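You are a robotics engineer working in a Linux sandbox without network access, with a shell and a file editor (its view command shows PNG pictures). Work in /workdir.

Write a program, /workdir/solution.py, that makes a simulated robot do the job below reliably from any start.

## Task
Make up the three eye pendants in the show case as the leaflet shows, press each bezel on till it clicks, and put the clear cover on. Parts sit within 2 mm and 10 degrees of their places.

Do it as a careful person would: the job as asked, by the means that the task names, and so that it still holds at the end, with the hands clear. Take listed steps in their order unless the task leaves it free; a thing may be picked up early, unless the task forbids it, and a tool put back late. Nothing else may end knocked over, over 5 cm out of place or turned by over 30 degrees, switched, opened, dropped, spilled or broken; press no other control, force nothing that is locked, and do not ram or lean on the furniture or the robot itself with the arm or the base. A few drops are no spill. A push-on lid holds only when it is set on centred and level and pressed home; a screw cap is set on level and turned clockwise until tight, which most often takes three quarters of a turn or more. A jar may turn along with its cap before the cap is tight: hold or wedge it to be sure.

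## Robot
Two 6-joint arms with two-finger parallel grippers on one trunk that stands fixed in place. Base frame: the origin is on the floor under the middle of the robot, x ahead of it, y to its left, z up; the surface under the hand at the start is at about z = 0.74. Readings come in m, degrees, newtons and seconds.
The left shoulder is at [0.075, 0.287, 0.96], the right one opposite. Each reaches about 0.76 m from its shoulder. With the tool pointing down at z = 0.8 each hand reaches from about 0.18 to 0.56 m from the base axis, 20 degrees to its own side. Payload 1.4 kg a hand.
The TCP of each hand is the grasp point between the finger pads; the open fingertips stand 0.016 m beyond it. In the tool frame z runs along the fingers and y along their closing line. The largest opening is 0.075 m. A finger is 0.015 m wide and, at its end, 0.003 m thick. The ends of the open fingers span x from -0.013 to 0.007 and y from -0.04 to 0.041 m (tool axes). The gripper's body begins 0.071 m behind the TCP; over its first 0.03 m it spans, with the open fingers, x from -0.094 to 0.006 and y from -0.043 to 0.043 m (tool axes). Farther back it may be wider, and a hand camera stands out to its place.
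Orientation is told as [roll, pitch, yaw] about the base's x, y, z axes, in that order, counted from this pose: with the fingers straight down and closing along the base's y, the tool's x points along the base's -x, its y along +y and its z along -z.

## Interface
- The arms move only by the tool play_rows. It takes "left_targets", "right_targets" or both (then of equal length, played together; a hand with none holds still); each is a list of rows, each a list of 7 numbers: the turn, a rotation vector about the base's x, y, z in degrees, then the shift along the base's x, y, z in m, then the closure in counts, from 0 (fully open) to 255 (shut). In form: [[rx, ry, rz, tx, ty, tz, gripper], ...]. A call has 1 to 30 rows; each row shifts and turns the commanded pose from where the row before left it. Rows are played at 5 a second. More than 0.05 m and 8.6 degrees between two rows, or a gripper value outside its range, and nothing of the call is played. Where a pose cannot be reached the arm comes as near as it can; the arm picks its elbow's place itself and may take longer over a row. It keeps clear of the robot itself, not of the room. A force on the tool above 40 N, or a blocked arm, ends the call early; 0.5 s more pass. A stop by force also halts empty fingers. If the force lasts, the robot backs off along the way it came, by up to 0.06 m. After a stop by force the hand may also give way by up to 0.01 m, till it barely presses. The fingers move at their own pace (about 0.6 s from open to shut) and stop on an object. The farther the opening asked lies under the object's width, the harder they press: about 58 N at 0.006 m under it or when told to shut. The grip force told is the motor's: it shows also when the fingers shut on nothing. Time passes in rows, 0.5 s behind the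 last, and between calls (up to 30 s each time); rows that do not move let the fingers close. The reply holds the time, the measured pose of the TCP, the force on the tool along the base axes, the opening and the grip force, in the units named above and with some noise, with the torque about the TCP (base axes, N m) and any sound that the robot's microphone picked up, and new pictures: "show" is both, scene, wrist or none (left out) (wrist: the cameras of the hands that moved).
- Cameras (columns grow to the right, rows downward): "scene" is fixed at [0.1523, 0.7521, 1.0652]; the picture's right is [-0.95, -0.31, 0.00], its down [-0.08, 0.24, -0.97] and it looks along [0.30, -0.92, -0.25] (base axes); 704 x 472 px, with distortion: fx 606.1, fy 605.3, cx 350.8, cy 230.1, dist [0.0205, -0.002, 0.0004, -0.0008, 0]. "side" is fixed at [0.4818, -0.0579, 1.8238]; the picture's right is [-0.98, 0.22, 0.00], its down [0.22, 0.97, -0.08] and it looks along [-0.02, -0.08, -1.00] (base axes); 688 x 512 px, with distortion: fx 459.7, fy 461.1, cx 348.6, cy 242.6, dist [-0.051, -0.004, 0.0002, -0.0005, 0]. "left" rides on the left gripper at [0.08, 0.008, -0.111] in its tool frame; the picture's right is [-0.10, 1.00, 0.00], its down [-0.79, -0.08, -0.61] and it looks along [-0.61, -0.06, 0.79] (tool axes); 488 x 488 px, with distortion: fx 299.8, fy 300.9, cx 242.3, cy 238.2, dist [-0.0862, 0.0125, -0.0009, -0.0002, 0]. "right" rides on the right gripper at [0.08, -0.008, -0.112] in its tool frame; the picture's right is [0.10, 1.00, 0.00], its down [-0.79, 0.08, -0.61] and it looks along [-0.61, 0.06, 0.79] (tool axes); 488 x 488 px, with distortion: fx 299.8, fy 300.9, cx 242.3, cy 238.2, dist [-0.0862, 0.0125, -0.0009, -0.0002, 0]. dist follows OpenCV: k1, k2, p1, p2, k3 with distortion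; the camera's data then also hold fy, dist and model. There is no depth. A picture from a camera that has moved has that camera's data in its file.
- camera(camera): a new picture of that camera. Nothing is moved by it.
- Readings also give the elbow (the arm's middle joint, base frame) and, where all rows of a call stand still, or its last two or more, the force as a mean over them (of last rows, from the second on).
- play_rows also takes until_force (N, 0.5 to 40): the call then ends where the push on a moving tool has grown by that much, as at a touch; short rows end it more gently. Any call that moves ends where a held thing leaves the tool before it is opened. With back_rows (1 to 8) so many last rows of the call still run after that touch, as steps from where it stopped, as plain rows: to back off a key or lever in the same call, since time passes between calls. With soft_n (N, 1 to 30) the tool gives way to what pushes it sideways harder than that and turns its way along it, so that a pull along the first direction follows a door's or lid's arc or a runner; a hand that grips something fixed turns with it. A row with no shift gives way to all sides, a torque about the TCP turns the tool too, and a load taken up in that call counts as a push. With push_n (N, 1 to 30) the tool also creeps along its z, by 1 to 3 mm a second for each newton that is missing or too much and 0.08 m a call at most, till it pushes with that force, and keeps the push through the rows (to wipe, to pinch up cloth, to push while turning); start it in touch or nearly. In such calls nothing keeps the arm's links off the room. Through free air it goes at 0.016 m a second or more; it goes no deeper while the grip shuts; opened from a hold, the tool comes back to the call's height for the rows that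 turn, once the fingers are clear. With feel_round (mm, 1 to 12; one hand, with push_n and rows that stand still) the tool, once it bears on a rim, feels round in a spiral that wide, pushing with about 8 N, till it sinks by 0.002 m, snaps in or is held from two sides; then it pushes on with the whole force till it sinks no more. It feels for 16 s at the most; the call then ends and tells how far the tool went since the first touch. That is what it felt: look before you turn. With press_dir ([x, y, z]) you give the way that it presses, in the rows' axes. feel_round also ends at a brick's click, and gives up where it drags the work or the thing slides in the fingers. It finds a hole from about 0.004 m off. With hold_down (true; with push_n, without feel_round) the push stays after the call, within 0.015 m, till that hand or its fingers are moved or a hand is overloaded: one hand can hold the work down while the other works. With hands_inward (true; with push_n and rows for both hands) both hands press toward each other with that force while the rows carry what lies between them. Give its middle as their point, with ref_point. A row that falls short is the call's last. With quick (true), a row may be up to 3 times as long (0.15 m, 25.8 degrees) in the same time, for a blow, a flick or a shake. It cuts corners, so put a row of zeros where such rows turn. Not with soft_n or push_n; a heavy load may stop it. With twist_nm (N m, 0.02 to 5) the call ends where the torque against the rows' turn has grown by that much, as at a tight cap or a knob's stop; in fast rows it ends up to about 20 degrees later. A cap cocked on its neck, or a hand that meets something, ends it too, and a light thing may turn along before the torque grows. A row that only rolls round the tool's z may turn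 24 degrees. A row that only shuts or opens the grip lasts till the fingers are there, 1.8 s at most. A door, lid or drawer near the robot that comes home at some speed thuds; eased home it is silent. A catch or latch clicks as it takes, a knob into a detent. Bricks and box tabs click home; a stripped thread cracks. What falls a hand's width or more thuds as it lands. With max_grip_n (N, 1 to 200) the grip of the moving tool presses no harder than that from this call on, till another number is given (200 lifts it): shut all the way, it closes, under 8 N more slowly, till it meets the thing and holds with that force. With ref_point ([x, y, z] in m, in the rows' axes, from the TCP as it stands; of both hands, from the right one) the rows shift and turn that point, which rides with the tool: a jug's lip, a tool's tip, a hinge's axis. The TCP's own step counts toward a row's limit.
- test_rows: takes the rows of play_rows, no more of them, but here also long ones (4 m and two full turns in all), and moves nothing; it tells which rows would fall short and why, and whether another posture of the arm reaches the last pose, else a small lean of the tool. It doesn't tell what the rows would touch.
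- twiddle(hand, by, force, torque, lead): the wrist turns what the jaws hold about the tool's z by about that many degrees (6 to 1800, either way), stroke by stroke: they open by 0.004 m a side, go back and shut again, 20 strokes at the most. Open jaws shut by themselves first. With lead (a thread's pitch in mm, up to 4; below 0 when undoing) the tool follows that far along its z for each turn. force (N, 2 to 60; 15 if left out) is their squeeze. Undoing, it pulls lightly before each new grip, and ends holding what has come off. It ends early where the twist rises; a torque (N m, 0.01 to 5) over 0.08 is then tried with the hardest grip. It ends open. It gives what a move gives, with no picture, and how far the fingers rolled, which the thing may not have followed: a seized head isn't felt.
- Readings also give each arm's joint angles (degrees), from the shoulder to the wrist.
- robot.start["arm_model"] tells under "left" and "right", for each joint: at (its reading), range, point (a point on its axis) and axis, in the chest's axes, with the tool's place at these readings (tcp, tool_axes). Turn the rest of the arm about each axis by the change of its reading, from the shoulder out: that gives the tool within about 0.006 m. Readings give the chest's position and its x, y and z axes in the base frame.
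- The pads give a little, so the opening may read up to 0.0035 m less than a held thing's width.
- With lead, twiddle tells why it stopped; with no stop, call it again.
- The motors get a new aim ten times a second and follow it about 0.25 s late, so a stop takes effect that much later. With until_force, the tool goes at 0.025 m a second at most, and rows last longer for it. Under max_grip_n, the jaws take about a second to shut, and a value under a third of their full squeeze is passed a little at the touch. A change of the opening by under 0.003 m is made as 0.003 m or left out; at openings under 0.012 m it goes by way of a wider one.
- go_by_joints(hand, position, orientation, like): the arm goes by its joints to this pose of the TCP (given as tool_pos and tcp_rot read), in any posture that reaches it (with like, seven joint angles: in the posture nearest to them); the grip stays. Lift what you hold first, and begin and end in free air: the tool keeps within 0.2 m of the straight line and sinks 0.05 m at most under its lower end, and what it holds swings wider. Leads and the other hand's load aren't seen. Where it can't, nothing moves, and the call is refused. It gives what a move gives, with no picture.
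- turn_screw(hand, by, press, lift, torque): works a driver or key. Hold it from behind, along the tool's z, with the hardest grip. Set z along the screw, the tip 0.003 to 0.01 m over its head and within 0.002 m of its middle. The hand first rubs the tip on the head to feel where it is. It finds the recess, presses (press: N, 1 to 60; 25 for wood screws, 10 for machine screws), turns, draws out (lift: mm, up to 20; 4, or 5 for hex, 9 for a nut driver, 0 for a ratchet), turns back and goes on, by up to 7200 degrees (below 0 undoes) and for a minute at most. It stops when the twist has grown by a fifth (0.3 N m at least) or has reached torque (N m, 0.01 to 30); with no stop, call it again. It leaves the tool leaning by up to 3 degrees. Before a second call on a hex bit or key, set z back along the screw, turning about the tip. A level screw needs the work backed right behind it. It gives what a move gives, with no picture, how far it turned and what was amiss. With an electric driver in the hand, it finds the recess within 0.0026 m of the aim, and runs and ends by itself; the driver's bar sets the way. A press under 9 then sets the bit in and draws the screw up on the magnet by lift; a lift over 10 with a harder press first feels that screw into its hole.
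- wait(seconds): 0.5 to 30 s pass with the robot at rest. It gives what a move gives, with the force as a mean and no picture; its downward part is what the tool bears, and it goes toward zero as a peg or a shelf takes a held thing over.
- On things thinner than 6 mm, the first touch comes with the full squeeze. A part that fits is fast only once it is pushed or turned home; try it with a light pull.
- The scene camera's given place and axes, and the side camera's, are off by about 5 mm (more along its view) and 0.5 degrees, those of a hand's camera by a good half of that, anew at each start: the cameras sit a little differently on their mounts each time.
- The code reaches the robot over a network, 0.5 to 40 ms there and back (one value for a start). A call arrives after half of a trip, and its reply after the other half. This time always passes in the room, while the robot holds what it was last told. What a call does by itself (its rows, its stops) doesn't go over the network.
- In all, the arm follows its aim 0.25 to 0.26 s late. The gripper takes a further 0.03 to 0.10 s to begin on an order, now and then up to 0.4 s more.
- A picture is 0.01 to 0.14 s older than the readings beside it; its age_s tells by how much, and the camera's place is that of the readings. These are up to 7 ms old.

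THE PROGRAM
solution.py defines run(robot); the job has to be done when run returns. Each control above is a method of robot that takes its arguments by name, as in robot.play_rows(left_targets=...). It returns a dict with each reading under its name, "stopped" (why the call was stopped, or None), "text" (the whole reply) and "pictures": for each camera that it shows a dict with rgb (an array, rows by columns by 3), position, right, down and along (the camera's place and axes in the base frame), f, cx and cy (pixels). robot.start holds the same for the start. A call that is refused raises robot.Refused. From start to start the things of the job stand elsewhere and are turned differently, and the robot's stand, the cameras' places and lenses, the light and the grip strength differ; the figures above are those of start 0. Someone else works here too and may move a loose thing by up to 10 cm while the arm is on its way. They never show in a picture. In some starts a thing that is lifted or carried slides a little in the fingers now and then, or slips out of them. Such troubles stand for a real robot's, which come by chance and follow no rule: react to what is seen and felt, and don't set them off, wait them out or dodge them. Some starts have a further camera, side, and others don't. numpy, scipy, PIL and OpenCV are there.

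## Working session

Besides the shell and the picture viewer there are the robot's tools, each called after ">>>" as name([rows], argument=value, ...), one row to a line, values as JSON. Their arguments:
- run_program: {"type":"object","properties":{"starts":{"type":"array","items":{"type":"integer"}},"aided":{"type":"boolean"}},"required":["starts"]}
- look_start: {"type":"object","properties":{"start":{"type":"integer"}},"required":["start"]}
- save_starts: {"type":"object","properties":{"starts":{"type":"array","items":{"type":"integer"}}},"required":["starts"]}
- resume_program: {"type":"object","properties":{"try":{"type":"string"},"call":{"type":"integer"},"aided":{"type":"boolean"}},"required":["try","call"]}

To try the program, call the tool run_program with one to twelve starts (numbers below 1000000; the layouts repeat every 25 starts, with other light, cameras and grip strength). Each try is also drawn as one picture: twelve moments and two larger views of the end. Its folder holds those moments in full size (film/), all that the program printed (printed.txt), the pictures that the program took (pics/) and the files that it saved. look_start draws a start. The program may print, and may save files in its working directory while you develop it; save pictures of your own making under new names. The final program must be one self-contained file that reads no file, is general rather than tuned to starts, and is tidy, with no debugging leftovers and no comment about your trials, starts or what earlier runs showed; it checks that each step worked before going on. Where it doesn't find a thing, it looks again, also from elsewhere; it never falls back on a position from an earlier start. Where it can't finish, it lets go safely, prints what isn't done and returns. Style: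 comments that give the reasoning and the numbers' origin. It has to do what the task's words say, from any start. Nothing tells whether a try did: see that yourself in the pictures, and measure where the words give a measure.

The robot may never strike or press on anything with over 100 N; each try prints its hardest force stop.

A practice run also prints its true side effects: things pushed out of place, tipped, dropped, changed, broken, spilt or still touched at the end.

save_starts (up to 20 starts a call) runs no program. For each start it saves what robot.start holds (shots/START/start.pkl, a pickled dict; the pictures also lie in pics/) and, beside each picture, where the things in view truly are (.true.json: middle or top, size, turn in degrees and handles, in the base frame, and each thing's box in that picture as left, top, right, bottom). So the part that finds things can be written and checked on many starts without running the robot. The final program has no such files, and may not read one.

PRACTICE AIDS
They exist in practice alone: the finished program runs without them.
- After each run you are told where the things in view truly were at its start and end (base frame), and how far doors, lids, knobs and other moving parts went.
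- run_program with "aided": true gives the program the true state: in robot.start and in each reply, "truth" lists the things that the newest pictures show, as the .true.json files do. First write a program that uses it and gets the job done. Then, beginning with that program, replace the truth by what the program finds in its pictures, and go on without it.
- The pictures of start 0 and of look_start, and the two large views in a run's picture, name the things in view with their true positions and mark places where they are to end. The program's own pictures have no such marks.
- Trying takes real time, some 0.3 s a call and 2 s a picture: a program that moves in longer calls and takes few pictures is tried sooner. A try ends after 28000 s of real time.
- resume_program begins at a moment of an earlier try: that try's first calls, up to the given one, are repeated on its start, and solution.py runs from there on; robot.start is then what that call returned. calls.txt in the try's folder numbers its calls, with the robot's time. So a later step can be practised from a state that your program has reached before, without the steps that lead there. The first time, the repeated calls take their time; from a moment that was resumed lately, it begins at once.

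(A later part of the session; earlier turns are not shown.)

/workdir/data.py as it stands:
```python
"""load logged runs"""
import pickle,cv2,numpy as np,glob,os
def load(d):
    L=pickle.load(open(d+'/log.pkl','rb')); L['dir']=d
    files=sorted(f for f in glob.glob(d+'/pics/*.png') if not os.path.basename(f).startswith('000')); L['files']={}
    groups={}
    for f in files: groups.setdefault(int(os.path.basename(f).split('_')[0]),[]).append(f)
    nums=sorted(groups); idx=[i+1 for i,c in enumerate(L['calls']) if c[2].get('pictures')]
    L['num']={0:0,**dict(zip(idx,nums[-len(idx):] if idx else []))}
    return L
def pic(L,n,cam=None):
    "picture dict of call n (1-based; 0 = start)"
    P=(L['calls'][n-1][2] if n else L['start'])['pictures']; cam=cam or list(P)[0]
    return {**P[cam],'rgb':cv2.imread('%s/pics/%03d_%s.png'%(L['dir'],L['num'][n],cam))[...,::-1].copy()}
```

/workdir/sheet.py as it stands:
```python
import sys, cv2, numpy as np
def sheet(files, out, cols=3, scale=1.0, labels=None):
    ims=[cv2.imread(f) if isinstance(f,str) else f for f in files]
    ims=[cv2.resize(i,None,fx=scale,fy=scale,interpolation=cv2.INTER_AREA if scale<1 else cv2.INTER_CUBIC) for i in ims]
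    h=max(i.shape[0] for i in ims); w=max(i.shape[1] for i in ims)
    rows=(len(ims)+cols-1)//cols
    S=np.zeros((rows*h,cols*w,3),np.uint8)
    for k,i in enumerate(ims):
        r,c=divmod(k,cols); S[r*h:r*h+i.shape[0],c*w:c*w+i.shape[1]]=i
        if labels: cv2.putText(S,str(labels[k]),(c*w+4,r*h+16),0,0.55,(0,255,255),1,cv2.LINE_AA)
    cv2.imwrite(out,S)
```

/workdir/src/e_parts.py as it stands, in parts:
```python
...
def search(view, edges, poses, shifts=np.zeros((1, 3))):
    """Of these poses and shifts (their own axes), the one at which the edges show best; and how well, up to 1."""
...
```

```bash
cd /workdir && sed -n 311,620p src/g_job.py
```

```text
        point = carry(case, (*part.home[:2, 3], LANDING[part.kind]))
        if part.kind in ("back", "cover"):
            facing = heading((self.holding_pose(yaw, lean, point) @ self.held)[:3, 0])
            yaw += wrap(heading(case[:3, 0]) - facing, np.pi if part.kind == "cover" else 2 * np.pi)
        goal = self.holding_pose(yaw, lean, point)
        if norm((self.rig.tool(self.arm, np.clip(self.rig.joints(self.arm, goal), LOWEST, HIGHEST)) - goal)[:3, 3]) > MM:
            raise Trouble(f"the {part.name}'s place is out of reach with this grip")
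        return goal

    def hover(self, goal_for, height, part=None):
        """Go to this height over a goal in the case, and give the goal as a picture from there has it.

        goal_for gives the tool's pose for a pose of the case; part is the part in hand, if any.
        """
        arm, rig = self.arm, self.rig
        for _ in range(3):
            goal = goal_for(rig.case)
            self.carry_to(part, lifted(goal, height))
            view = self.look()
            if part:
                self.see_held(view, part)
            rig.loosen_case(MM, 0.3 * DEG)
            fit = follow_case(view)
            if not fit:
                self.case_known = False
                raise Trouble("the case is not where it was")
            before, goal = goal, goal_for(view.pose @ fit.seen)
            if norm((goal - before)[:3, 3]) < 0.015:
                return goal
        raise Trouble("the case does not stay in one place")

    def see_held(self, view, part):
        """Allow for a held part that has slid a little, and mask it in the view."""
        tool, edges = self.rig.tool(self.arm), part.plain_edges
        pose = tool @ self.held
        # One picture cannot tell a slide straight down from one along the fingers; half way suits both.
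        slid, _ = search(view, edges, [pose], np.outer(np.arange(0, 8.1, 0.5) * MM, (tool[:3, 2] - Z) / 2 @ pose[:3, :3]))
        fit = Fit(view, edges, slid, spread(DEG, 1e-3, 2 * MM, 2 * MM), (3, 2, 1.5))
        slide, beside = norm((slid - pose)[:3, 3]), norm((across_sight(view, slid, fit.pose, part.waist) - slid)[:3, 3])
        dbg("   still", fit.share, slide * 1e3, beside * 1e3, self.arm.opening * 1e3, part=part.name, pose=slid, stage="still")  #DBG
        if slide > 6 * MM or beside > 2.5 * MM or fit.share < 0.25:
            raise Trouble(f"the {part.name} has slid in the jaws")
        if slide > 1.7 * MM:
            self.held = inv(tool) @ slid
        shape = part.shape(9 * MM if part.kind == "back" else 0)
        view.hand |= view.covered([carry(inv(self.rig.mount(self.arm)) @ self.held, shape)], 2)

    def put_in(self, part, yaw, lean):
        """Set the held part down right over its place, and let it drop the last few millimetres."""
        arm, cover = self.arm, part.kind == "cover"
        self.trying = arm, carry(self.rig.case, part.home[:3, 3]), yaw, lean
        goal = self.hover(lambda case: self.seat_pose(part, yaw, lean, case), 0.04 if cover else 0.035, part)
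        points = carry(self.held, np.outer([-1, 1], X) * COVER_HALF[0] * cover)
        # The cover's rim has to get past the pad's top; the other parts come to rest.
        beyond, highest = (5 * MM, -2.7 * MM) if cover else (2 * MM, 3.5 * MM)
        for retry in range(4):
            if retry:
                arm.rise(0.016)
            gap = self.aim(goal, 0.7 * LEEWAY[part.kind], points, (14 if part.kind == "bezel" else 9) * MM)
            arm.sink(gap + beyond)
            if self.miss(goal, points)[:, 2].mean() > min(1.5 * MM, highest):
                arm.sink(4 * MM)
            off = self.miss(goal, points)
            dbg("   landed", off.ravel()[:6 if cover else 3] * 1e3, arm.force)  #DBG
            centred = norm(off[:, :2], axis=1).max() < LEEWAY[part.kind] * (1 + 0.2 * retry)
            if off[:, 2].mean() < highest and (centred or cover):
                if cover:
                    self.ease_down(lifted(goal, HOME["cover"] - LANDING["cover"]), points)
                self.let_go(part)
                return
        raise Trouble(f"the {part.name} does not come down in its place")

    def ease_down(self, goal, points):
        """The last bit of the cover's way. The shoulder alone would swing it against the pad."""
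        q = self.rig.joints(self.arm, goal)
        for retry in range(4):
            self.arm.follow([self.arm.raised(q, 4 * MM), self.arm.raised(q, 2 * MM), q], learn=0)
            off = self.miss(goal, points)
            dbg("   eased", off.ravel() * 1e3)  #DBG
            if norm(off[:, :2], axis=1).max() < (1.1 + 0.2 * retry) * MM:
                return
            q = self.arm.shifted(q, -0.5 * off.mean(0) * [1, 1, 0])

    def rest_on(self, part, point, opening, own=0):
        """Rest the fingertips on this point (in the case's frame) of a part in the case."""
        arm, yaw, lean = self.planner.touch(part, carry(self.rig.case, point), opening, self.arm, own)
        self.use(arm)
        self.trying = arm, carry(self.rig.case, point), yaw, lean
        arm.grip(opening)
        goal = self.hover(lambda case: grip_pose(yaw, lean, carry(case, point) + 2 * MM * level(yaw)), 0.035)
        arm.sink(self.aim(goal, 1.3 * MM, gap=12 * MM) + 4 * MM)
        dbg("   rests", self.miss(goal, TIP) * 1e3, arm.force, arm.name, yaw / DEG, lean / DEG)  #DBG

    def nudge(self, part, off):
        """A part that has caught on its seat's rim is slid toward the middle till it drops in."""
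        way = -off / norm(off)
        # On an eye the fingertips bear on the dome's far side, where they cannot slip off ahead.
        beside = (off - way * (7 * MM if part.kind == "eye" else 0)) @ self.rig.case[:3, :3]
        self.rest_on(part, carry(part.home, part.height * Z) + beside, 31 * MM if part.kind == "bezel" else 0)
        start = self.rig.tool(self.arm)
        for force in (1, 2, 3, 4):
            self.arm.push(force * way - 3 * Z, rows=2)
            dbg("   drag", force, self.miss(start, TIP) @ way * 1e3)  #DBG
            if self.miss(start, TIP) @ way > norm(off) + 3 * MM:
                break
        self.arm.push(0 * Z)
        self.arm.rise(0.03)

    def take_back(self, part, off):
        """Lift a part that lies badly out of the case, and put it on the table for a fresh start."""
        part.pose = frame(origin=off) @ self.rig.case @ part.home
        own = self.planner.grip_costs(part, heading(part.pose[:3, 0])) + (level(YAWS + np.pi / 2) @ off / MM)[:, None] ** 2
        # Beside a back the fingertips come to rest on the brass ring, and so do not grip it. Beside a
        # bezel they stop half way up its wall.
        height, opening = {"back": (RING_TOP, 46 * MM), "bezel": (RING_TOP + 8 * MM, part.opening),
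                           "cover": (HOME["cover"] + COVER_TOP, part.opening)}[part.kind]
        self.rest_on(part, (*(inv(self.rig.case) @ part.pose)[:2, 3], height), opening, own)
        self.arm.grip(0, 25)
        dbg("   took", self.arm.opening * 1e3)  #DBG
        # A back may be caught by its collar, which is 4 mm narrower.
        short = WIDTH[part.kind] - self.arm.opening
        if not -2.5 * MM < short < (5.5 if part.kind == "back" else 1.1) * MM:
            # Without its bezel a pendant is narrower: then the bezel has to be looked for.
            self.mark(part, part.kind != "bezel" or short < 0)
            raise Trouble(f"the jaws do not get hold of the {part.name} in the case")
        self.in_hand, self.held = part, inv(self.rig.tool(self.arm)) @ part.pose
        self.mark(part, False)
        self.arm.rise(0.04)
        self.set_aside(part)

    def set_aside(self, part):
        """Put the held part down on the nearest free spot."""
        tool, part.perched = self.rig.tool(self.arm), True
        yaw = heading(tool[:3, 1]) - np.pi / 2
        lean = np.arctan2(tool[:3, 2] @ level(yaw), -tool[2, 2])
        self.put_down(part, *self.planner.refuge(self.arm, part, lean, heading((tool @ self.held)[:3, 0]) - yaw))

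    def draw_nearer(self, part):
        arm, goal, pull = self.planner.stretch(part)
        self.use(arm)
        arm.grip(0, 25)
        before = part.pose
        arm.travel(self.rig.joints(arm, lifted(goal, 0.035)))
        self.track(part, 0.02)
        goal = frame(origin=(part.pose - before)[:3, 3]) @ goal
        arm.land(self.aim(goal, 3 * MM, gap=16 * MM))
        dbg("   hooked", self.miss(goal, TIP) * 1e3, arm.force)  #DBG
        # Aiming 6 mm under the touch makes the soft joints press with 2 to 3 N.
        arm.follow([arm.shifted(arm.q, pull * share - 6 * MM * Z) for share in np.linspace(0.1, 1, 10)], learn=0)
        part.pose = frame(origin=0.8 * pull) @ part.pose
        arm.rise(0.04)

    # -------- the steps; each gives True once its aim is reached, and else is called again

    def step_toward(self, part, seat):
        """One move of a part that has just been looked at. True if it was let go over its seat."""
        move = self.planner.move(part, seat)
        dbg(heights=np.uint8(self.planner.heights * 1e3), at=part.pose)  #DBG
        if move is None:
            self.draw_nearer(part)
            return False
        arm, yaw, lean, end_yaw, spot = move
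        dbg("  move", part.name, arm.name, yaw / DEG, lean / DEG, end_yaw / DEG, spot, "perched" * bool(part.perched))  #DBG
        self.use(arm)
        self.pick(part, yaw, lean)
        if spot is None:
            self.put_in(part, end_yaw, lean)
        else:
            self.put_down(part, end_yaw, lean, spot)
        return spot is None

    def lay_flat(self, part):
        """An eye that lies on something may hide or pin another part, so it is set aside first."""
        self.locate(part)
        if part.perched:
            self.step_toward(part, None)
            return False
        return True

    def fit_in(self, part):
        if not part.seated:
            if not self.case_known:
                self.see_case()
            self.locate(part)
            if not self.step_toward(part, self.rig.case @ frame(origin=(*part.home[:2, 3], LANDING[part.kind]))):
                return False
            self.mark(part, True)
        return self.settle(part) and (part.kind != "bezel" or self.press(part))

    def mark(self, part, seated):
        part.seated = seated
        self.rig.contents = [carry(other.home, other.shape(2 * MM)) for other in self.parts if other.seated]

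    def settle(self, part):
        """See that a part which was let go over its seat lies right. False if it has to be put in anew."""
        for retry in range(5):
            self.trying = None
            self.arm.grip(WIDEST)
            badness, off = off_home(part, [self.see_case(carry(part.home, part.height * Z), swing=swing * DEG, lean=10 * DEG)
                                           for swing in np.array([-50, 50]) + (0, 20, -20)[retry % 3]])
            dbg("  check", part.name, badness, None if off is None else off * 1e3, stage="check", part=part.name)  #DBG
            if badness < 1 + 0.1 * retry:
                return True
            if retry == 0 and (off is None or norm(off) < 1.5 * MM):
                continue        # a doubtful case gets a look from other sides first
            if off is None or retry == 4:
                break
            if part.kind == "cover" or part.kind != "eye" and (retry >= 2 or norm(off) < 1.5 * MM):
                self.take_back(part, off)
                return False
            self.nudge(part, off)
        # The click is a surer sign of a bezel than its looks.
        if part.kind == "bezel" and self.press(part, tries=1):
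            return True
        self.mark(part, False)
        part.pose = self.rig.case @ part.home
        return False

    def press(self, part, tries=3):
        """Press on a bezel on both sides of the eye, harder and harder, till it snaps. False if it doesn't."""
        for retry in range(tries):
            if part in self.clicked:
                break
            # 31 mm puts the fingertips on the bezel's flat top, clear of the dome.
            before = sum(arm.snaps for arm in self.arms)
            try:
                self.rest_on(part, carry(part.home, part.height * Z), 31 * MM)
                for force in range(4, 31, 3):
                    # A share away from the shoulder takes load off the wrist, whose motors are the softest.
                    self.arm.push(force * ((0.3, 0.45, 0.15)[retry] * level(self.arm.q[0]) - Z), rows=2)
                    if sum(arm.snaps for arm in self.arms) > before:
                        break
                dbg("   press", force, self.arm.force)  #DBG
            finally:
                if sum(arm.snaps for arm in self.arms) > before:
                    self.clicked.add(part)
            self.arm.push(0 * Z)
            self.arm.rise(0.03)
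            if part not in self.clicked:
                self.planner.failures.append(self.trying)
        if part not in self.clicked and tries > 1:
            self.take_back(part, np.zeros(3))
        return part in self.clicked

    def recover(self):
        """After a trouble: put down what is still held, and get the hand clear."""
        arm, part = self.arm, self.in_hand
        if self.trying:
            self.planner.failures.append(self.trying)
        arm.push(0 * Z)
        if part and arm.opening > part.radius:
            self.set_aside(part)
        elif part:
            self.let_go(part)
            part.pose[2, 3], part.perched = TABLE, False
        else:
            if arm.closure == 255 and arm.opening > 5 * MM:
                arm.grip(arm.opening + 8 * MM)
            arm.rise(0.03)

    def persist(self, step, *part):
        """Repeat a step till it is done, clearing up after each trouble."""
        patience, trouble = 12, None
        while patience > 0:
            try:
                if trouble:
                    self.recover()
                trouble = self.trying = None
                dbg(step.__name__, *[p.name for p in part])  #DBG
                if step(*part):
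                    return
            except (Trouble, self.robot.Refused) as latest:
                dbg("TROUBLE", str(latest)[:200])  #DBG
                trouble = latest
            patience -= 6 if isinstance(trouble, Lost) else 1
        raise Trouble(trouble or f"the {part[0].name} does not go into its place")

    def withdraw(self):
        """Leave the hands empty and clear of the work."""
        for step in (self.recover, self.recover, self.put_down_here, self.arm.park):
            try:
                if step == self.arm.park or self.in_hand:
                    step()
            except (Trouble, self.robot.Refused) as trouble:
                print(f"While clearing away, {trouble}.")

    def put_down_here(self):
        self.arm.land(self.arm.tip_height() - TABLE - self.in_hand.grip_height)
        self.let_go(self.in_hand)


def run(robot):
    job = Job(robot)
    undone = list(job.parts)
    try:
        job.persist(job.survey)
        for part in job.parts:
            if part.kind == "eye":
                job.persist(job.lay_flat, part)
        while undone:
            job.persist(job.fit_in, undone[0])
            undone.pop(0)
        print("The three pendants are made up and the cover is on.")
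    except Trouble as trouble:
        print(f"Stopped, because {trouble}. Not in place: {', '.join(part.name for part in undone)}.")
    job.withdraw()
```

```bash
cd /workdir && cat t64.py t65.py dev_log.py build.py; cat s.sh o.sh; ls runs | tail -30
```

```text
"detection samples -> tmp/det/*.pkl: views (raw) with the loose, flat parts that show in full"
from dev import *
import copy
os.makedirs('tmp/det',exist_ok=True)
NAME={'back':'locket back','eye':'locket eye','bezel':'snap bezel','cover':'case cover'}
for d in sys.argv[1:]:
    L,rig,views=replay(d); S={n:k['rig'] for n,a,k in L['notes'] if 'rig' in k}; C={n:k['contents'] for n,a,k in L['notes'] if 'contents' in k}
    nend=[n for n,a,k in L['notes'] if a[:1]==(' wall',)][0]; final=S[max(n for n in S if n<=nend)]
    # identity: places of the survey's finds and of good close looks
    ident=[(a[1],np.array(a[3])/1e3) for n,a,k in L['notes'] if a[:1]==(' found',) and n<=nend and a[2]>.6]
    ident+=[(a[1],np.array(a[6])) for n,a,k in L['notes'] if a[:1]==('  move',) and a[6] is not None]
    ident+={'102':[('silver back',np.array([.258,-.056,0]))],'123':[('silver back',np.array([.395,-.55,0]))]}.get(d[-3:],[])
    out=[]; seen={}
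    for v in views:
        if v.n<=nend: rig.state=final.copy(); v.hand=v.hand_mask()
        if v.opening<.07: continue
        items=[]
        for t in v.truth:
            c=np.array(t['centre'])
            if t['name'] not in NAME.values() or t['name']=='case cover' or c[2]>.7465 or t['tilt']>2: continue
            names={nm for nm,p in ident if NAME[nm.split()[-1]]==t['name'] and norm((p-c)[:2])<.025}
            if len(names)!=1: continue
            if any(u is not t and u['name']=='locket eye' and norm((np.array(u['centre'])-c)[:2])<.033 for u in v.truth): continue
            if t['name']=='locket back': c=c-4.5*MM*level(t['yaw']*DEG+np.pi/2)
            nm=names.pop(); dist=norm(c-v.pose[:3,3]); px=v.pixels(carry(inv(v.pose),c+level(ROUND)*.027))
            if dist<.42 and v.shows(px).all() and (v.pose[2,3]-TABLE)/dist>.55:
                key=(nm,tuple((c/.02).round()),dist<.27); seen[key]=seen.get(key,0)+1
                if seen[key]<=3: items.append((nm,c,dist,t['yaw']))
        if not items: continue
        r=copy.copy(rig); r.state=rig.state.copy(); r.contents=C.get(v.n,[]); a=copy.copy(v.arm); a.robot=a.true_pose=None; r.mounts={a:rig.mounts[v.arm]}; a.q=v.q; a.opening=v.opening
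        out.append(dict(d=d[5:8]+'_'+d[14:],n=v.n,rig=r,arm=a,pic=pic(L,v.n),items=items))
    pickle.dump(out,open('tmp/det/%s.pkl'%d[5:],'wb')); print(d[-3:],len(out),sum(len(o['items']) for o in out),end='; ',flush=True)
"detection benchmark: t65.py pattern [show]"
from dev import *
import re, collections, multiprocessing
def one(f):
    rows=[]
    for s in pickle.load(open(f,'rb')):
        items=[i for i in s['items'] if re.search(sys.argv[1],i[0])]
        if not items: continue
        v=View(s['rig'],s['arm'],s['pic'])
        for nm,c,dist,yaw in items:
            col,kind=nm.split(); p=Part(kind,col); near=lambda q:norm((q[:3,3]-c)[:2])<.025
            S=list(sightings(v,p)); true=max([x for x in S if near(x[1])],key=lambda x:x[0],default=(0,None)); false=max([x[0] for x in S if not near(x[1])],default=0)
            ex=cross=crossex=np.nan
            if dist<.27 and true[1] is not None: ex=examine(v,p,true[1])+2*bool(p.perched)
            if kind!='eye':
                o=Part('back' if kind=='bezel' else 'bezel',col); x=max([x for x in sightings(v,o) if near(x[1])],key=lambda x:x[0],default=(0,None)); cross=x[0]
                if dist<.27 and kind=='bezel': crossex=x[1] is not None and examine(v,o,x[1])
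            rows.append((nm,s['d'],s['n'],dist,true[0],false,ex,cross,crossex,c))
    return rows
R=sum(multiprocessing.Pool(2).map(one,sorted(glob.glob('tmp/det/*.pkl'))),[]); pickle.dump(R,open('tmp/det.pkl','wb'))
for nm in sorted({r[0] for r in R}):
  for close in(1,0):
    a=np.array([r[3:9] for r in R if r[0]==nm and (r[3]<.27)==close],float)
    print(nm,'near' if close else 'far',len(a),'true',np.percentile(a[:,1],[0,5,20,50]),'<.3:',(a[:,1]<.3).sum(),'false',np.percentile(a[:,2],[90,100]),'cross',np.percentile(a[:,4],[90,100]),*(['exam fails',(a[:,3]%2==0).sum(),'perched',(a[:,3]>1).sum(),'as back',np.nansum(a[:,5])] if close else []))
if sys.argv[2:]:
    ims=[];lab=[]
    for r in sorted(R,key=lambda r:r[4]-(r[6]%2==0))[:24]:
        s=[s for s in pickle.load(open(glob.glob('tmp/det/%s_start%s.pkl'%tuple(r[1].split('_')))[0],'rb')) if s['n']==r[2]][0]; v=View(s['rig'],s['arm'],s['pic'])
        px=v.from_above(frame(origin=r[9]),(200,200),.0006); im=np.uint8(255*np.clip(v.sample(px)[...,::-1]*.7,0,1)**.8); ims.append(im); lab.append('%s:%d %.2f %s'%(r[1][4:],r[2],r[4],r[6]))
    sheet(ims,'tmp/s.png',8,1,lab)


# ---- development only
import pickle, time
NOTES = []
class Logged:
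    def __init__(s, robot):
        s.robot, s.start, s.Refused, s.calls = robot, robot.start, robot.Refused, []
    def __getattr__(s, name):
        def call(**k):
            if len(s.calls) > 1200 or sum(1 for n in NOTES if n[1][:1] == ('TROUBLE',)) > 15: raise RuntimeError('dev cap')
            r = getattr(s.robot, name)(**k)
            s.calls.append((name, k, {**r, 'pictures': {c: {a: b for a, b in p.items() if a != 'rgb'} for c, p in r.get('pictures', {}).items()}}))
            return r
        return call
def dbg(*a, **k):
    NOTES.append((len(ROBOT.calls) if ROBOT else 0, a, k))
    if a:
        with np.printoptions(precision=2, suppress=True, linewidth=200):
            print(len(ROBOT.calls) if ROBOT else 0, *[round(float(x), 2) if isinstance(x, (float, np.floating)) else x for x in a], file=OUT, flush=True)
ROBOT = None
OUT = None
_run = run
def run(robot):
    global ROBOT, OUT
    ROBOT = Logged(robot); OUT = open('out.txt', 'w'); t = time.process_time()
    try: _run(ROBOT)
    except Exception:
        import traceback; dbg('CRASH', traceback.format_exc()); print('CRASH', traceback.format_exc()[-100:])
    finally:
        dbg('cpu', time.process_time() - t)
        pickle.dump(dict(start={**robot.start, 'pictures': {c: {a: b for a, b in p.items() if a != 'rgb'} for c, p in robot.start['pictures'].items()}}, calls=ROBOT.calls, notes=NOTES), open('log.pkl', 'wb'))
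"""python build.py [final | extra.py ...]"""
import glob,sys,re
text=''.join(open(f).read().rstrip('\n')+'\n\n\n' for f in sorted(glob.glob('/workdir/src/[a-z]_*.py')))
if sys.argv[1:]==['final']:
    text=''.join(l for l in text.splitlines(True) if not l.rstrip().endswith('#DBG')).rstrip('\n')+'\n'
else:
    text+=''.join(open(f).read()+'\n' for f in sys.argv[1:])+open('/workdir/dev_log.py').read()
compile(text,'solution.py','exec'); open('/workdir/solution.py','w').write(text)
#!/bin/bash
# s.sh run_start from to [exclude] : log lines
d=$(ls -d runs/*$1 | tail -1); awk -v a=$2 -v b=$3 '$1>=a && $1<=b' $d/out.txt | grep -vE "${4:-   case|   top|plan| aim|   lug}" | sed -E 's/ +/ /g; s/\[ /[/g; s/ \]/]/g' | cut -c1-${5:-125}
#!/bin/bash
# o.sh dir [pattern] : condensed log
grep -E "${2:-TROUBLE|CRASH|  move|check|press |drag|cpu|stretch}" $1/out.txt | sed -E 's/ +/ /g; s/the commanded pose is now the measured one//' | cut -c1-${3:-150}
022_start23
022_start9
023_start10
023_start14
023_start16
023_start19
024_start100
024_start101
024_start102
024_start103
024_start104
024_start105
024_start106
024_start107
024_start108
024_start111
024_start113
024_start114
025_start109
025_start110
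025_start112
025_start115
025_start116
025_start117
025_start118
025_start119
025_start120
025_start121
025_start122
025_start123
```

```bash
cd /workdir && ./s.sh 025_start116 205 262
```

```text
207 examine black back 0.96 0.69 [662.73 -405.36 735.55] -92.0
207 move black back right 340.0 40.0 20.0 None 
210 track 0.98 0.0 [-1.49 0.72 3.03]
214 track 0.96 -0.0 [0.54 -0.4 -0.21]
214 straddle [4.13 2.56 0.] 1.29 -0.34 [-1.2 0.2 2.4]
219 track 0.96 -0.0 [4.48 -1.75 -2.05]
219 straddle [-1.03 1.16 0.] 1.45 -0.94 [-5.1 1.4 4.3]
220 gripped 37.8 23.4
222 in hand 1.0 -0.0 [-0.43 0.28 0. -0.18 0.04 0.1] 37.8
224 still 0.85 0.0 0.21 37.8
226 landed [0.15 1.38 1.16] [0.4 0. 0.]
231 landed [0.79 1.25 1.1] [0. -0.1 0.2]
238 off 0.51 0 [-0.1 0.14 0.44] [0.52 0.05 0.14 0.48] [1.22 -0.29 0.79 0.85]
238 check black back 0.27 [-0.1 0.14 0.]
238 fit_in green eye
240 TROUBLE the right arm was stopped: out of reach
242 fit_in green eye
244 TROUBLE the right arm was stopped: out of reach
246 TROUBLE the right arm was stopped: out of reach
248 fit_in green eye
250 TROUBLE the right arm was stopped: out of reach
252 fit_in green eye
254 TROUBLE the right arm was stopped: out of reach
256 TROUBLE the right arm was stopped: out of reach
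258 fit_in green eye
260 TROUBLE the right arm was stopped: out of reach
262 TROUBLE the right arm was stopped: out of reach
```

```bash
cd /workdir && cat > t66.py <<'E'
"t66.py run_start a b: calls with joints"
import sys,pickle,glob,numpy as np
L=pickle.load(open(glob.glob('runs/*'+sys.argv[1])[-1]+'/log.pkl','rb'))
np.set_printoptions(precision=3,suppress=True,linewidth=200)
for n in range(int(sys.argv[2]),int(sys.argv[3])+1):
    nm,k,r=L['calls'][n-1]
    if nm!='play_rows': print(n,nm); continue
    a='left' if 'left_targets' in k else 'right'; rows=np.array(k[a+'_targets'])
    print(n,a[0],len(rows),'sum',(rows[:,3:6].sum(0)*1e3).round(),'pos',r[a+'_tool_pos'],'q',np.delete(r[a+'_joint angles'],2).round(),'F',np.round(r[a+'_wrist_force']),'w',round(r[a+'_gripper_width']*1e3,1),r['stopped'] or '',r.get('heard') or '')
    if sys.argv[4:] and (r['stopped'] or 'reach' in r['text']): print('    ',[l for l in r['text'].split('\n') if ':' not in l[:22] or 'reach' in l][:3])
E
python t66.py 025_start116 236 246 t
```

```text
236 camera
237 r 19 sum [ 12. -33. -11.] pos [0.6371, -0.1274, 0.8633] q [ 13.  65.  35.  48.  72. -24.] F [-1. -0.  0.] w 74.8  
238 camera
239 r 1 sum [0. 0. 0.] pos [0.6372, -0.1259, 0.8603] q [ 13.  65.  36.  48.  71. -24.] F [ 2. -0.  0.] w 74.8  
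240 r 22 sum [-328.  257.  -15.] pos [0.3208, 0.126, 0.8399] q [57. 68. 31. 75. 90. 13.] F [-2. -4.  1.] w 74.8  
     ['right hand out of reach, approached as far as the arm can: row 20 (row 20: the arm would meet the other arm; short by 0.016 m and 1.0 degrees)', "right joints allow a turn about the tool's z of: [100.0, 0.0]"]
241 r 4 sum [ -9. -16.  -4.] pos [0.3103, 0.1092, 0.8368] q [57. 68. 32. 79. 90. 13.] F [-2. -3. -0.] w 74.8  
242 r 5 sum [ -7. -12.  23.] pos [0.3046, 0.0972, 0.8551] q [57. 68. 27. 86. 90. 13.] F [1. 1. 0.] w 74.8  
243 r 1 sum [0. 0. 0.] pos [0.3048, 0.0972, 0.8551] q [57. 68. 27. 86. 90. 13.] F [1. 1. 0.] w 74.8  
244 r 4 sum [ -5.  17. -13.] pos [0.2985, 0.108, 0.8428] q [59. 68. 29. 83. 91. 14.] F [-1.  0.  0.] w 74.8  
     ['right hand out of reach, approached as far as the arm can: row 2 (row 2: the arm would meet the other arm; short by 0.005 m and 1.0 degrees)', "right joints allow a turn about the tool's z of: [100.0, 0.0]"]
245 r 4 sum [-5.  1.  0.] pos [0.2952, 0.107, 0.8373] q [59. 68. 31. 82. 91. 14.] F [-0. -1. -1.] w 74.8  
246 r 5 sum [ 5. 12. 19.] pos [0.2952, 0.107, 0.8374] q [59. 68. 31. 82. 91. 14.] F [-1. -3. -0.] w 74.8  
     ['right hand out of reach, approached as far as the arm can: row 1 (row 1: the arm would meet the other arm; short by 0.009 m and 1.0 degrees)', "right joints allow a turn about the tool's z of: [100.0, 0.0]"]
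```

```bash
cd /workdir && cat dev.py | head -50; cat > t67.py <<'E'
"all stops in recent runs"
from dev import *
import re,collections
for d in sorted(glob.glob('runs/'+sys.argv[1]+'*')):
    if not os.path.exists(d+'/log.pkl'): continue
    L=pickle.load(open(d+'/log.pkl','rb')); c=collections.defaultdict(list)
    for n,(nm,k,r) in enumerate(L['calls'],1):
        if nm!='play_rows': continue
        m=re.search(r'\(row \d+: ([^;)]*)',r['text'])
        if r['stopped']: c[r['stopped'][:30]].append(n)
        elif 'out of reach' in r['text']: c[m.group(1)[:40] if m else r['text'][:80]].append(n)
    if c: print(d[5:],{k:v[:8] for k,v in c.items()})
E
python t67.py 024; python t67.py 025
```

```text
"""offline helpers: program namespace + rebuilding rig/views from logs"""
import glob,sys,os,pickle,cv2,numpy as np
from data import *
from sheet import sheet
np.set_printoptions(precision=2,suppress=True,linewidth=190)
def dbg(*a,**k): pass
for f in sorted(glob.glob('/workdir/src/[a-z]_*.py')): exec(compile(open(f).read(),f,'exec'))
class Stub:
    def __init__(s,L): s.start=L['start']
def rebuild(L):
    robot=Stub(L); arms={n:Arm(robot,n) for n in('left','right')}; rig=Rig(robot,arms.values()); views=[]
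    for n,(name,kw,r) in enumerate(L['calls'],1):
        if 'time' in r:
            for a in arms.values(): a.read(r)
        for c in r.get('pictures',{}):
            if c in arms: v=View(rig,arms[c],pic(L,n,c)); v.n=n; v.truth=r.get('truth',[]); views.append(v)
    return rig,arms,views
def show(v,fits=(),sc=2,mask=None,crop=None,gain=150):
    im=np.clip(255*np.clip(v.image[...,::-1]*gain/255,0,1)**.8,0,255).astype(np.uint8); im=cv2.resize(im,None,fx=sc,fy=sc,interpolation=cv2.INTER_CUBIC)
    if mask is not None: cv2.drawContours(im,cv2.findContours(cv2.resize(mask.astype(np.uint8),None,fx=sc,fy=sc,interpolation=0),1,1)[0],-1,(255,255,0))
    for f in fits:
        for p,u,m,s in zip(*f.trace):
            if s: cv2.circle(im,tuple(np.round(((p+.5)*sc-.5)*8).astype(int)),8,(0,255,0) if u and abs(m)<.8 else (255,0,255),-1,cv2.LINE_AA,3)
    if crop is not None: im=cv2.getRectSubPix(im,(int(crop[2]*sc),int(crop[3]*sc)),(float(crop[0]*sc),float(crop[1]*sc)))
    return im
def truths(L):
    "all truth entries seen, by name"
    out={}
    for r in [L['start']]+[c[2] for c in L['calls']]:
        for t in r.get('truth',[]): out.setdefault((t['name'],tuple(np.round(t['centre'],2))),t)
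    return list(out.values())
def calibrated(d):
    L=load(d); rig,arms,views=rebuild(L); rig.state,rig.doubt=[x.copy() for x in pickle.load(open('/workdir/tmp/rigs.pkl','rb'))[d]]
    for v in views: v.hand=v.hand_mask()
    return L,rig,arms,views
KEYS=['back gold','eye green','back silver','eye blue','back black','eye orange','cover','bezel gold','bezel silver','bezel black']
def true_parts(L):
    "key -> truth; order of the truth lists gives the colour (needs all in view somewhere)"
    lists=[r['truth'] for r in [L['start']]+[c[2] for c in L['calls']] if r.get('truth')]
    key=lambda t:(t['name'],tuple(np.round(t['centre'],2)))
    out={}
    for name,keys in(('locket back',KEYS[0:6:2]),('locket eye',KEYS[1:6:2]),('snap bezel',KEYS[7:]),('case cover',['cover']),('show case',['case'])):
        items={key(t):t for l in lists for t in l if t['name']==name}
        before={k:set() for k in items}
        for l in lists:
            ks=[key(t) for t in l if t['name']==name]
            for i,k in enumerate(ks): before[k]|=set(ks[:i])
        for _ in range(3):
            for k in before: before[k]|=set().union(*[before[j] for j in before[k]])
        for kk,k in zip(keys,sorted(items,key=lambda k:len(before[k]))): out[kk]=items[k]
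024_start100 {'stopped in row 5 (left hand): ': [414, 430]}
024_start103 {'stopped in row 5 (right hand):': [121]}
025_start116 {'the arm would meet the other arm': [240, 244, 246, 250, 254, 256, 260, 262]}
025_start117 {'stopped in row 1 (left hand): ': [105, 147, 273, 280], 'stopped in row 14 (left hand):': [268], 'stopped in row 5 (left hand): ': [270], 'stopped in row 9 (left hand): ': [277]}
025_start120 {'stopped in row 1 (left hand): ': [458, 581], "the arm can't take that pose from this p": [467, 557, 699], 'stopped in row 3 (right hand):': [508, 529, 693], 'stopped in row 3 (left hand): ': [551], 'the arm is stretched': [844]}
025_start122 {'stopped in row 3 (left hand): ': [411], 'stopped in row 3 (right hand):': [431]}
```

```bash
cd /workdir && ./s.sh 025_start120 440 882 "   case|   top|plan| aim|   lug|track|straddle|gripped|in hand|still|landed|   off|examine|fit_in" 140; python t66.py 025_start120 449 468 t
```

```text
448 rests [-0.73 -0.99 -2.17] [-2.7 1. 1.3] left 320.0 25.0
457 press 28 [-11.2 5.9 29.9]
458 TROUBLE the left arm was stopped: stopped in row 1 (left hand): the arm was blocked (hand on something outside); the commanded pose is n
465 check gold bezel 0.4 [-0.38 2.36 -0.]
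467 TROUBLE the left arm was stopped: out of reach
474 check gold bezel 0.33 [1.51 1.28 -0.]
481 rests [-0.44 -1.2 -2.17] [0. -0.1 0.3] right 80.0 25.0
490 press 28 [-3.5 -4.6 29.2]
497 rests [1. 0.27 3.46] [-2.2 -1.8 2.3] right 340.0 25.0
506 press 28 [-7.2 -3.4 28.1]
508 TROUBLE the right arm was stopped: stopped in row 3 (right hand): the held thing left the tool; the commanded pose is now the measured o
515 check gold bezel 0.42 [-2.12 -1.34 -0.]
520 rests [-0.98 -0.34 -4.23] [-1.1 -1.2 1.9] right 30.0 50.0
529 TROUBLE the right arm was stopped: stopped in row 3 (right hand): the arm was blocked (hand on something outside); the commanded pose is
536 check gold bezel 0.52 [-2.29 -2.11 -0.]
542 rests [1.03 0.33 0.13] [-2.2 1.5 0.6] left 280.0 30.0
551 TROUBLE the left arm was stopped: stopped in row 3 (left hand): the arm was blocked (hand on something outside); the commanded pose is n
557 TROUBLE the left arm was stopped: out of reach
564 check gold bezel 0.32 [0.07 1.89 -0.]
572 rests [-0.28 -1.61 -0.86] [-0.7 1. 0.4] left 330.0 55.0
581 TROUBLE the left arm was stopped: stopped in row 1 (left hand): the arm was blocked (hand on something outside); the commanded pose is n
588 check gold bezel 1.0 [3.46 -4.92 -0.]
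597 rests [1.39 2.67 6.41] [-3.1 -1.6 3.] right 70.0 50.0
598 drag 1 6.73
599 drag 2 15.39
606 check gold bezel 1.64 [-8.77 0.64 0.]
612 rests [2.59 1.92 0.21] [-0.4 -0.5 0.6] right 70.0 50.0
613 drag 1 2.93
614 drag 2 7.33
615 drag 3 9.23
616 drag 4 11.79
623 check gold bezel 1.95 [-8.21 0.65 0.]
634 rests [-2.05 5.59 -6.25] [-1.4 -1.2 0.4] right 350.0 50.0
635 took 39.6
645 move gold bezel right 50.0 20.0 60.0 None 
674 check gold bezel 0.27 [0.4 -0.26 0.]
684 rests [-0.32 0.19 0.21] [-1.8 -0.9 2.7] right 70.0 50.0
693 TROUBLE the right arm was stopped: stopped in row 3 (right hand): the arm was blocked (hand on something outside); the commanded pose is
699 TROUBLE the right arm was stopped: out of reach
706 check gold bezel 0.37 [0.44 0.89 0.]
717 rests [-0.02 0.02 -0.3] [0.3 -1.5 1.8] right 350.0 50.0
726 press 28 [-5.6 -2.4 28.2]
739 rests [3.51 1.06 0.37] [-1.9 -0.6 3.1] right 50.0 20.0
742 press 10 [-5.6 -3.5 13.3]
747 move silver bezel right 40.0 20.0 30.0 None 
772 check silver bezel 0.18 [0.19 -0.19 0.]
778 rests [0.71 0.47 -0.37] [-0.5 0. 2.2] right 30.0 20.0
783 press 16 [-6.2 -3.3 19.3]
788 move black bezel right 10.0 15.0 30.0 None 
810 check black bezel 0.42 [-1.31 -2.13 -0.]
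815 rests [0.74 0.02 -0.58] [-2.1 -1.1 2.1] right 20.0 15.0
820 press 16 [-2.1 -0.8 17.8]
826 move cover left 300.0 30.0 320.0 None 
844 TROUBLE the left arm was stopped: out of reach
854 move cover right 20.0 20.0 30.0 None 
873 eased [-0.85 0.7 -0.23 -0.98 0.68 0.63]
874 eased [0.54 0.2 0.4 0.15 0.15 1.08]
881 check cover 0.15 [0.54 0.03 -0.]
882 cpu 54.25
449 l 3 sum [ -4.   2. -15.] pos [0.5146, -0.0181, 0.7938] q [35. 61. 56. 39. 88. -5.] F [-1. -0.  3.] w 31.0  
450 l 3 sum [ -1.   2. -12.] pos [0.5161, -0.0189, 0.7904] q [35. 61. 56. 38. 88. -5.] F [-2.  2.  9.] w 30.6  
451 l 3 sum [ -2.   2. -14.] pos [0.516, -0.0189, 0.7899] q [35. 61. 57. 38. 88. -5.] F [-2.  3. 13.] w 30.6  
452 l 3 sum [ -3.   2. -11.] pos [0.516, -0.019, 0.7894] q [35. 61. 57. 38. 88. -5.] F [-4.  2. 15.] w 30.6  
453 l 3 sum [ -3.   2. -11.] pos [0.5162, -0.0192, 0.7888] q [35. 61. 57. 37. 88. -5.] F [-5.  3. 18.] w 31.0  
454 l 3 sum [ -4.   3. -11.] pos [0.5206, -0.0219, 0.7859] q [35. 62. 57. 36. 88. -5.] F [-6.  3. 19.] w 30.6  
455 l 3 sum [ -2.   1. -15.] pos [0.5209, -0.0223, 0.7851] q [35. 62. 57. 35. 88. -5.] F [-8.  4. 23.] w 30.6  
456 l 3 sum [ -4.   3. -11.] pos [0.5208, -0.0225, 0.7843] q [35. 62. 57. 35. 89. -5.] F [-11.   6.  28.] w 30.6  
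457 l 3 sum [ -5.   2. -11.] pos [0.5199, -0.022, 0.7789] q [35. 62. 57. 35. 89. -5.] F [-11.   6.  30.] w 30.6  
458 l 4 sum [ 38. -27. 106.] pos [0.5222, -0.0238, 0.7885] q [35. 61. 57. 35. 90. -5.] F [ 0. -0.  5.] w 30.6 stopped in row 1 (left hand): the arm was blocked (hand on something outside); the commanded pose is now the measured one 
     ["left joints allow a turn about the tool's z of: [110.0, -120.0]", 'stopped in row 1 (left hand): the arm was blocked (hand on something outside); the commanded pose is now the measured one']
459 l 4 sum [15. -9. 27.] pos [0.5285, -0.0288, 0.7953] q [35. 61. 56. 34. 90. -5.] F [-1.  1. -1.] w 31.0  
460 l 5 sum [ 6. -5. 37.] pos [0.541, -0.0374, 0.8389] q [35. 60. 50. 38. 90. -5.] F [ 2. -2. -1.] w 31.0  
461 l 1 sum [0. 0. 0.] pos [0.5412, -0.0371, 0.8388] q [35. 60. 50. 38. 90. -6.] F [ 1. -2.  0.] w 74.9  
462 l 8 sum [-22.   7.  18.] pos [0.5185, -0.0306, 0.8631] q [ 34.  69.  24.  67.  73. -39.] F [-4.  2. -0.] w 74.9  
463 camera
464 l 14 sum [10. -1.  4.] pos [0.5307, -0.0301, 0.8688] q [ 38.  70.  21.  65. 107.  28.] F [-2.  2.  1.] w 74.9  
465 camera
466 l 1 sum [0. 0. 0.] pos [0.5297, -0.0297, 0.8627] q [ 38.  72.  20.  66. 107.  28.] F [ 1. -1.  0.] w 31.0  
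467 l 7 sum [ -5.   9. -14.] pos [0.5371, -0.0315, 0.8804] q [ 38.  71.  18.  66. 109.  30.] F [-2.  1.  0.] w 31.0  
     ["left hand out of reach, approached as far as the arm can: row 1 (row 1: the arm can't take that pose from this posture; short by 0.012 m and 3.0 degrees)", "left joints allow a turn about the tool's z of: [0.0, -90.0]"]
468 l 4 sum [-6.  1. -2.] pos [0.529, -0.0279, 0.8675] q [ 38.  72.  18.  67. 109.  30.] F [ 1. -1. -1.] w 31.0  
```

```bash
cd /workdir && cat tr.py; python tr.py 025_start120 "snap bezel" 425 750 | head -50; ./s.sh 025_start120 415 449
```

```text
"tr.py run_start name [from to]: true track of things of that name"
import sys,glob,numpy as np
from data import *
L=load(sorted(glob.glob('runs/*'+sys.argv[1]))[-1]); a,b=(map(int,sys.argv[3:5]) if sys.argv[3:] else (0,9999)); seen=set()
for n,c in enumerate(L['calls'],1):
    for t in c[2].get('truth',[]):
        k=(tuple(np.round(np.array(t['centre'])/.002)),t.get('tilt'))
        if sys.argv[2] in t['name'] and k not in seen:
            seen.add(k)
            if a<=n<=b: print(n,t['centre'],'yaw',t['yaw'],'tilt',t['tilt'],end='; ')
434 [0.516, -0.013, 0.778] yaw -75.0 tilt 7; 435 [0.517, -0.013, 0.778] yaw -75.0 tilt 8; 437 [0.517, -0.013, 0.778] yaw -75.0 tilt 9; 438 [0.517, -0.013, 0.777] yaw -75.0 tilt 9; 448 [0.518, -0.013, 0.778] yaw -78.0 tilt 11; 449 [0.517, -0.013, 0.778] yaw -75.0 tilt 11; 450 [0.521, -0.012, 0.779] yaw -76.0 tilt 18; 453 [0.521, -0.013, 0.779] yaw -77.0 tilt 19; 454 [0.529, -0.015, 0.785] yaw -69.0 tilt 42; 456 [0.529, -0.016, 0.785] yaw -69.0 tilt 41; 459 [0.529, -0.02, 0.779] yaw -63.0 tilt 28; 481 [0.529, -0.02, 0.779] yaw -62.0 tilt 27; 482 [0.531, -0.019, 0.78] yaw -61.0 tilt 31; 487 [0.529, -0.019, 0.78] yaw -63.0 tilt 31; 491 [0.529, -0.019, 0.78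] yaw -63.0 tilt 32; 504 [0.53, -0.019, 0.779] yaw -63.0 tilt 27; 505 [0.53, -0.019, 0.779] yaw -63.0 tilt 26; 507 [0.53, -0.019, 0.779] yaw -63.0 tilt 28; 520 [0.527, -0.022, 0.78] yaw -59.0 tilt 30; 521 [0.525, -0.023, 0.78] yaw -57.0 tilt 28; 523 [0.522, -0.022, 0.779] yaw -54.0 tilt 26; 527 [0.53, -0.019, 0.78] yaw -63.0 tilt 29; 528 [0.531, -0.019, 0.78] yaw -63.0 tilt 30; 529 [0.534, -0.021, 0.781] yaw -64.0 tilt 35; 530 [0.534, -0.021, 0.781] yaw -64.0 tilt 34; 543 [0.528, -0.019, 0.78] yaw -60.0 tilt 26; 545 [0.528, -0.02, 0.78] yaw -59.0 tilt 25; 553 [0.524, -0.021, 0.779] yaw -54.0 tilt 24; 572 [0.521, -0.025, 0.78] yaw -53.0 tilt 24; 573 [0.515, -0.025, 0.779] yaw -52.0 tilt 25; 576 [0.516, -0.026, 0.779] yaw -54.0 tilt 25; 578 [0.517, -0.027, 0.779] yaw -53.0 tilt 26; 597 [0.516, -0.025, 0.78] yaw -53.0 tilt 22; 598 [0.512, -0.021, 0.78] yaw -53.0 tilt 16; 599 [0.506, -0.015, 0.778] yaw -63.0 tilt 23; 600 [0.506, -0.015, 0.778] yaw -64.0 tilt 24; 601 [0.505, -0.015, 0.779] yaw -64.0 tilt 25; 612 [0.505, -0.015, 0.779] yaw -64.0 tilt 24; 613 [0.506, -0.014, 0.778] yaw -66.0 tilt 24; 614 [0.507, -0.015, 0.779] yaw -65.0 tilt 23; 615 [0.507, -0.015, 0.78] yaw -64.0 tilt 22; 616 [0.509, -0.014, 0.779] yaw -65.0 tilt 23; 618 [0.509, -0.014, 0.779] yaw -66.0 tilt 24; 634 [0.508, -0.014, 0.779] yaw -67.0 tilt 25; 635 [0.509, -0.01, 0.781] yaw -67.0 tilt 23; 636 [0.506, -0.005, 0.816] yaw -66.0 tilt 21; 637 [0.402, 0.048, 0.772] yaw -16.0 tilt 17; 638 [0.406, 0.053, 0.76] yaw -17.0 tilt 20; 639 [0.403, 0.05, 0.751] yaw -16.0 tilt 18; 641 [0.403, 0.051, 0.745] yaw -15.0 tilt 0; 654 [0.403, 0.052, 0.745] yaw -15.0 tilt 0; 655 [0.403, 0.052, 0.783] yaw -15.0 tilt 0; 657 [0.518, -0.014, 0.811] yaw -5.0 tilt 1; 659 [0.521, -0.013, 0.792] yaw -5.0 tilt 2; 660 [0.524, -0.014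, 0.794] yaw -5.0 tilt 2; 661 [0.521, -0.016, 0.78] yaw -5.0 tilt 1; 663 [0.523, -0.015, 0.794] yaw -5.0 tilt 1; 664 [0.521, -0.012, 0.788] yaw -5.0 tilt 2; 665 [0.522, -0.014, 0.788] yaw -5.0 tilt 1; 667 [0.519, -0.015, 0.777] yaw -5.0 tilt 0; 684 [0.519, -0.015, 0.777] yaw -5.0 tilt 1; 685 [0.519, -0.015, 0.777] yaw -5.0 tilt 2; 686 [0.519, -0.015, 0.778] yaw -7.0 tilt 9; 687 [0.519, -0.015, 0.779] yaw -16.0 tilt 9; 688 [0.519, -0.014, 0.778] yaw -17.0 tilt 9; 690 [0.52, -0.014, 0.779] yaw -18.0 tilt 9; 693 [0.519, -0.014, 0.778] yaw -22.0 tilt 3; 695 [0.519, -0.014, 0.777] yaw -24.0 tilt 0; 719 [0.519, -0.015, 0.778] yaw -22.0 tilt 7; 721 [0.519, -0.015, 0.778] yaw -22.0 tilt 8; 724 [0.52, -0.016, 0.779] yaw -26.0 tilt 10; 727 [0.52, -0.016, 0.779] yaw -28.0 tilt 7; 742 [0.52, -0.014, 0.776] yaw -30.0 tilt 1; 417 landed [0.9 0.51 2.18] [-0.9 0.9 1.8]
424 off 4.54 0 [1.96 2.37 1.46] [3.34 2.67 1.8 3.11] [0.72 0.02 0.11 0.69]
424 check gold bezel 0.76 [1.96 2.37 0.]
430 rests [0.49 0.89 2.48] [-1.6 -0.8 1.3] right 30.0 20.0
439 press 28 [-6.9 -3.5 29.3]
448 rests [-0.73 -0.99 -2.17] [-2.7 1. 1.3] left 320.0 25.0
```

```bash
cd /workdir && for d in runs/02[345]*; do echo -n "${d:5}: "; grep -E "  rests|  press|TROUBLE.*(blocked|reach)" $d/out.txt | awk '/rests/{r=$0} /press|TROUBLE/{print r " => " $0}' | sed -E 's/ +/ /g; s/\[ /[/g; s/ \]/]/g' | sed -E 's/^[0-9]+ rests \[([^]]*)\] \[[^]]*\] (l|r)[a-z]* ([0-9]+)\.0 ([0-9]+)\.0 => [0-9]+ (press ([0-9]+)|TROUBLE).*/\2\3\/\4:\6/' | tr '\n' ' '; echo; done
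```

```text
023_start10: l340/10:19 r50/20:13 r50/10:19 
023_start14: 
023_start16: r30/30:13 r20/35:16 r20/40:16 
023_start19: r20/5:19 r30/5:19 
024_start100: r30/30:13 r30/30:13 r20/25:19 
024_start101: l330/25:13 r30/30:19 r20/25:16 
024_start102: 
024_start103: l340/20:16 l330/25:19 r30/30:16 
024_start104: l340/35:13 r30/40:19 r30/30:19 
024_start105: r50/15:16 l330/5:19 l330/15:16 
024_start106: r20/10:16 r20/20:19 r20/35:13 
024_start107: r30/25:16 r20/20:16 r20/15:19 
024_start108: r30/10:19 r30/15:16 r40/20:16 
024_start111: r60/10:19 l320/5:16 r60/5:19 
024_start113: l320/35:13 r30/15:19 r40/5:16 
024_start114: r30/20:16 r30/35:16 
025_start109: 
025_start110: l340/10:19 r50/20:19 r50/10:28 l330/5:28 l270/5:28 l30/5:22 
025_start112: r40/10:22 r30/20:13 r30/30:19 
025_start115: r50/5:19 l310/5:16 r30/5:22 
025_start116:  => 240 TROUBLE the right arm was stopped: out of reach  => 244 TROUBLE the right arm was stopped: out of reach  => 246 TROUBLE the right arm was stopped: out of reach  => 250 TROUBLE the right arm was stopped: out of reach  => 254 TROUBLE the right arm was stopped: out of reach  => 256 TROUBLE the right arm was stopped: out of reach  => 260 TROUBLE the right arm was stopped: out of reach  => 262 TROUBLE the right arm was stopped: out of reach  => 264 TROUBLE the right arm was stopped: out of reach  => 266 TROUBLE the right arm was stopped: out of reach  => 270 TROUBLE the right arm was stopped: out of reach  => 272 TROUBLE the right arm was stopped: out of reach 
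025_start117:  => 273 TROUBLE the left arm was stopped: stopped in row 1 (left hand): the arm was blocked; the commanded pose is now the measured one  => 280 TROUBLE the left arm was stopped: stopped in row 1 (left hand): the arm was blocked (hand on something outside); the commanded pose is now the measured one r40/40:13 l330/15:16 l330/5:16 
025_start118: r30/5:22 r20/5:28 r320/5:22 r10/5:19 
025_start119: r20/5:22 r30/5:22 r30/5:16 
025_start120: r30/20:28 l320/25:28 l320/25: l320/25: r80/25:28 r340/25:28 r30/50: l280/30: l280/30: l330/55: r70/50: r70/50: r350/50:28 r50/20:10 r30/20:16 r20/15:16 r20/15: 
025_start121: r30/15:19 l320/20:19 r30/5:19 
025_start122: r30/30:16 r30/30:13 l330/30: r40/40: l10/30:16 
025_start123: 
```

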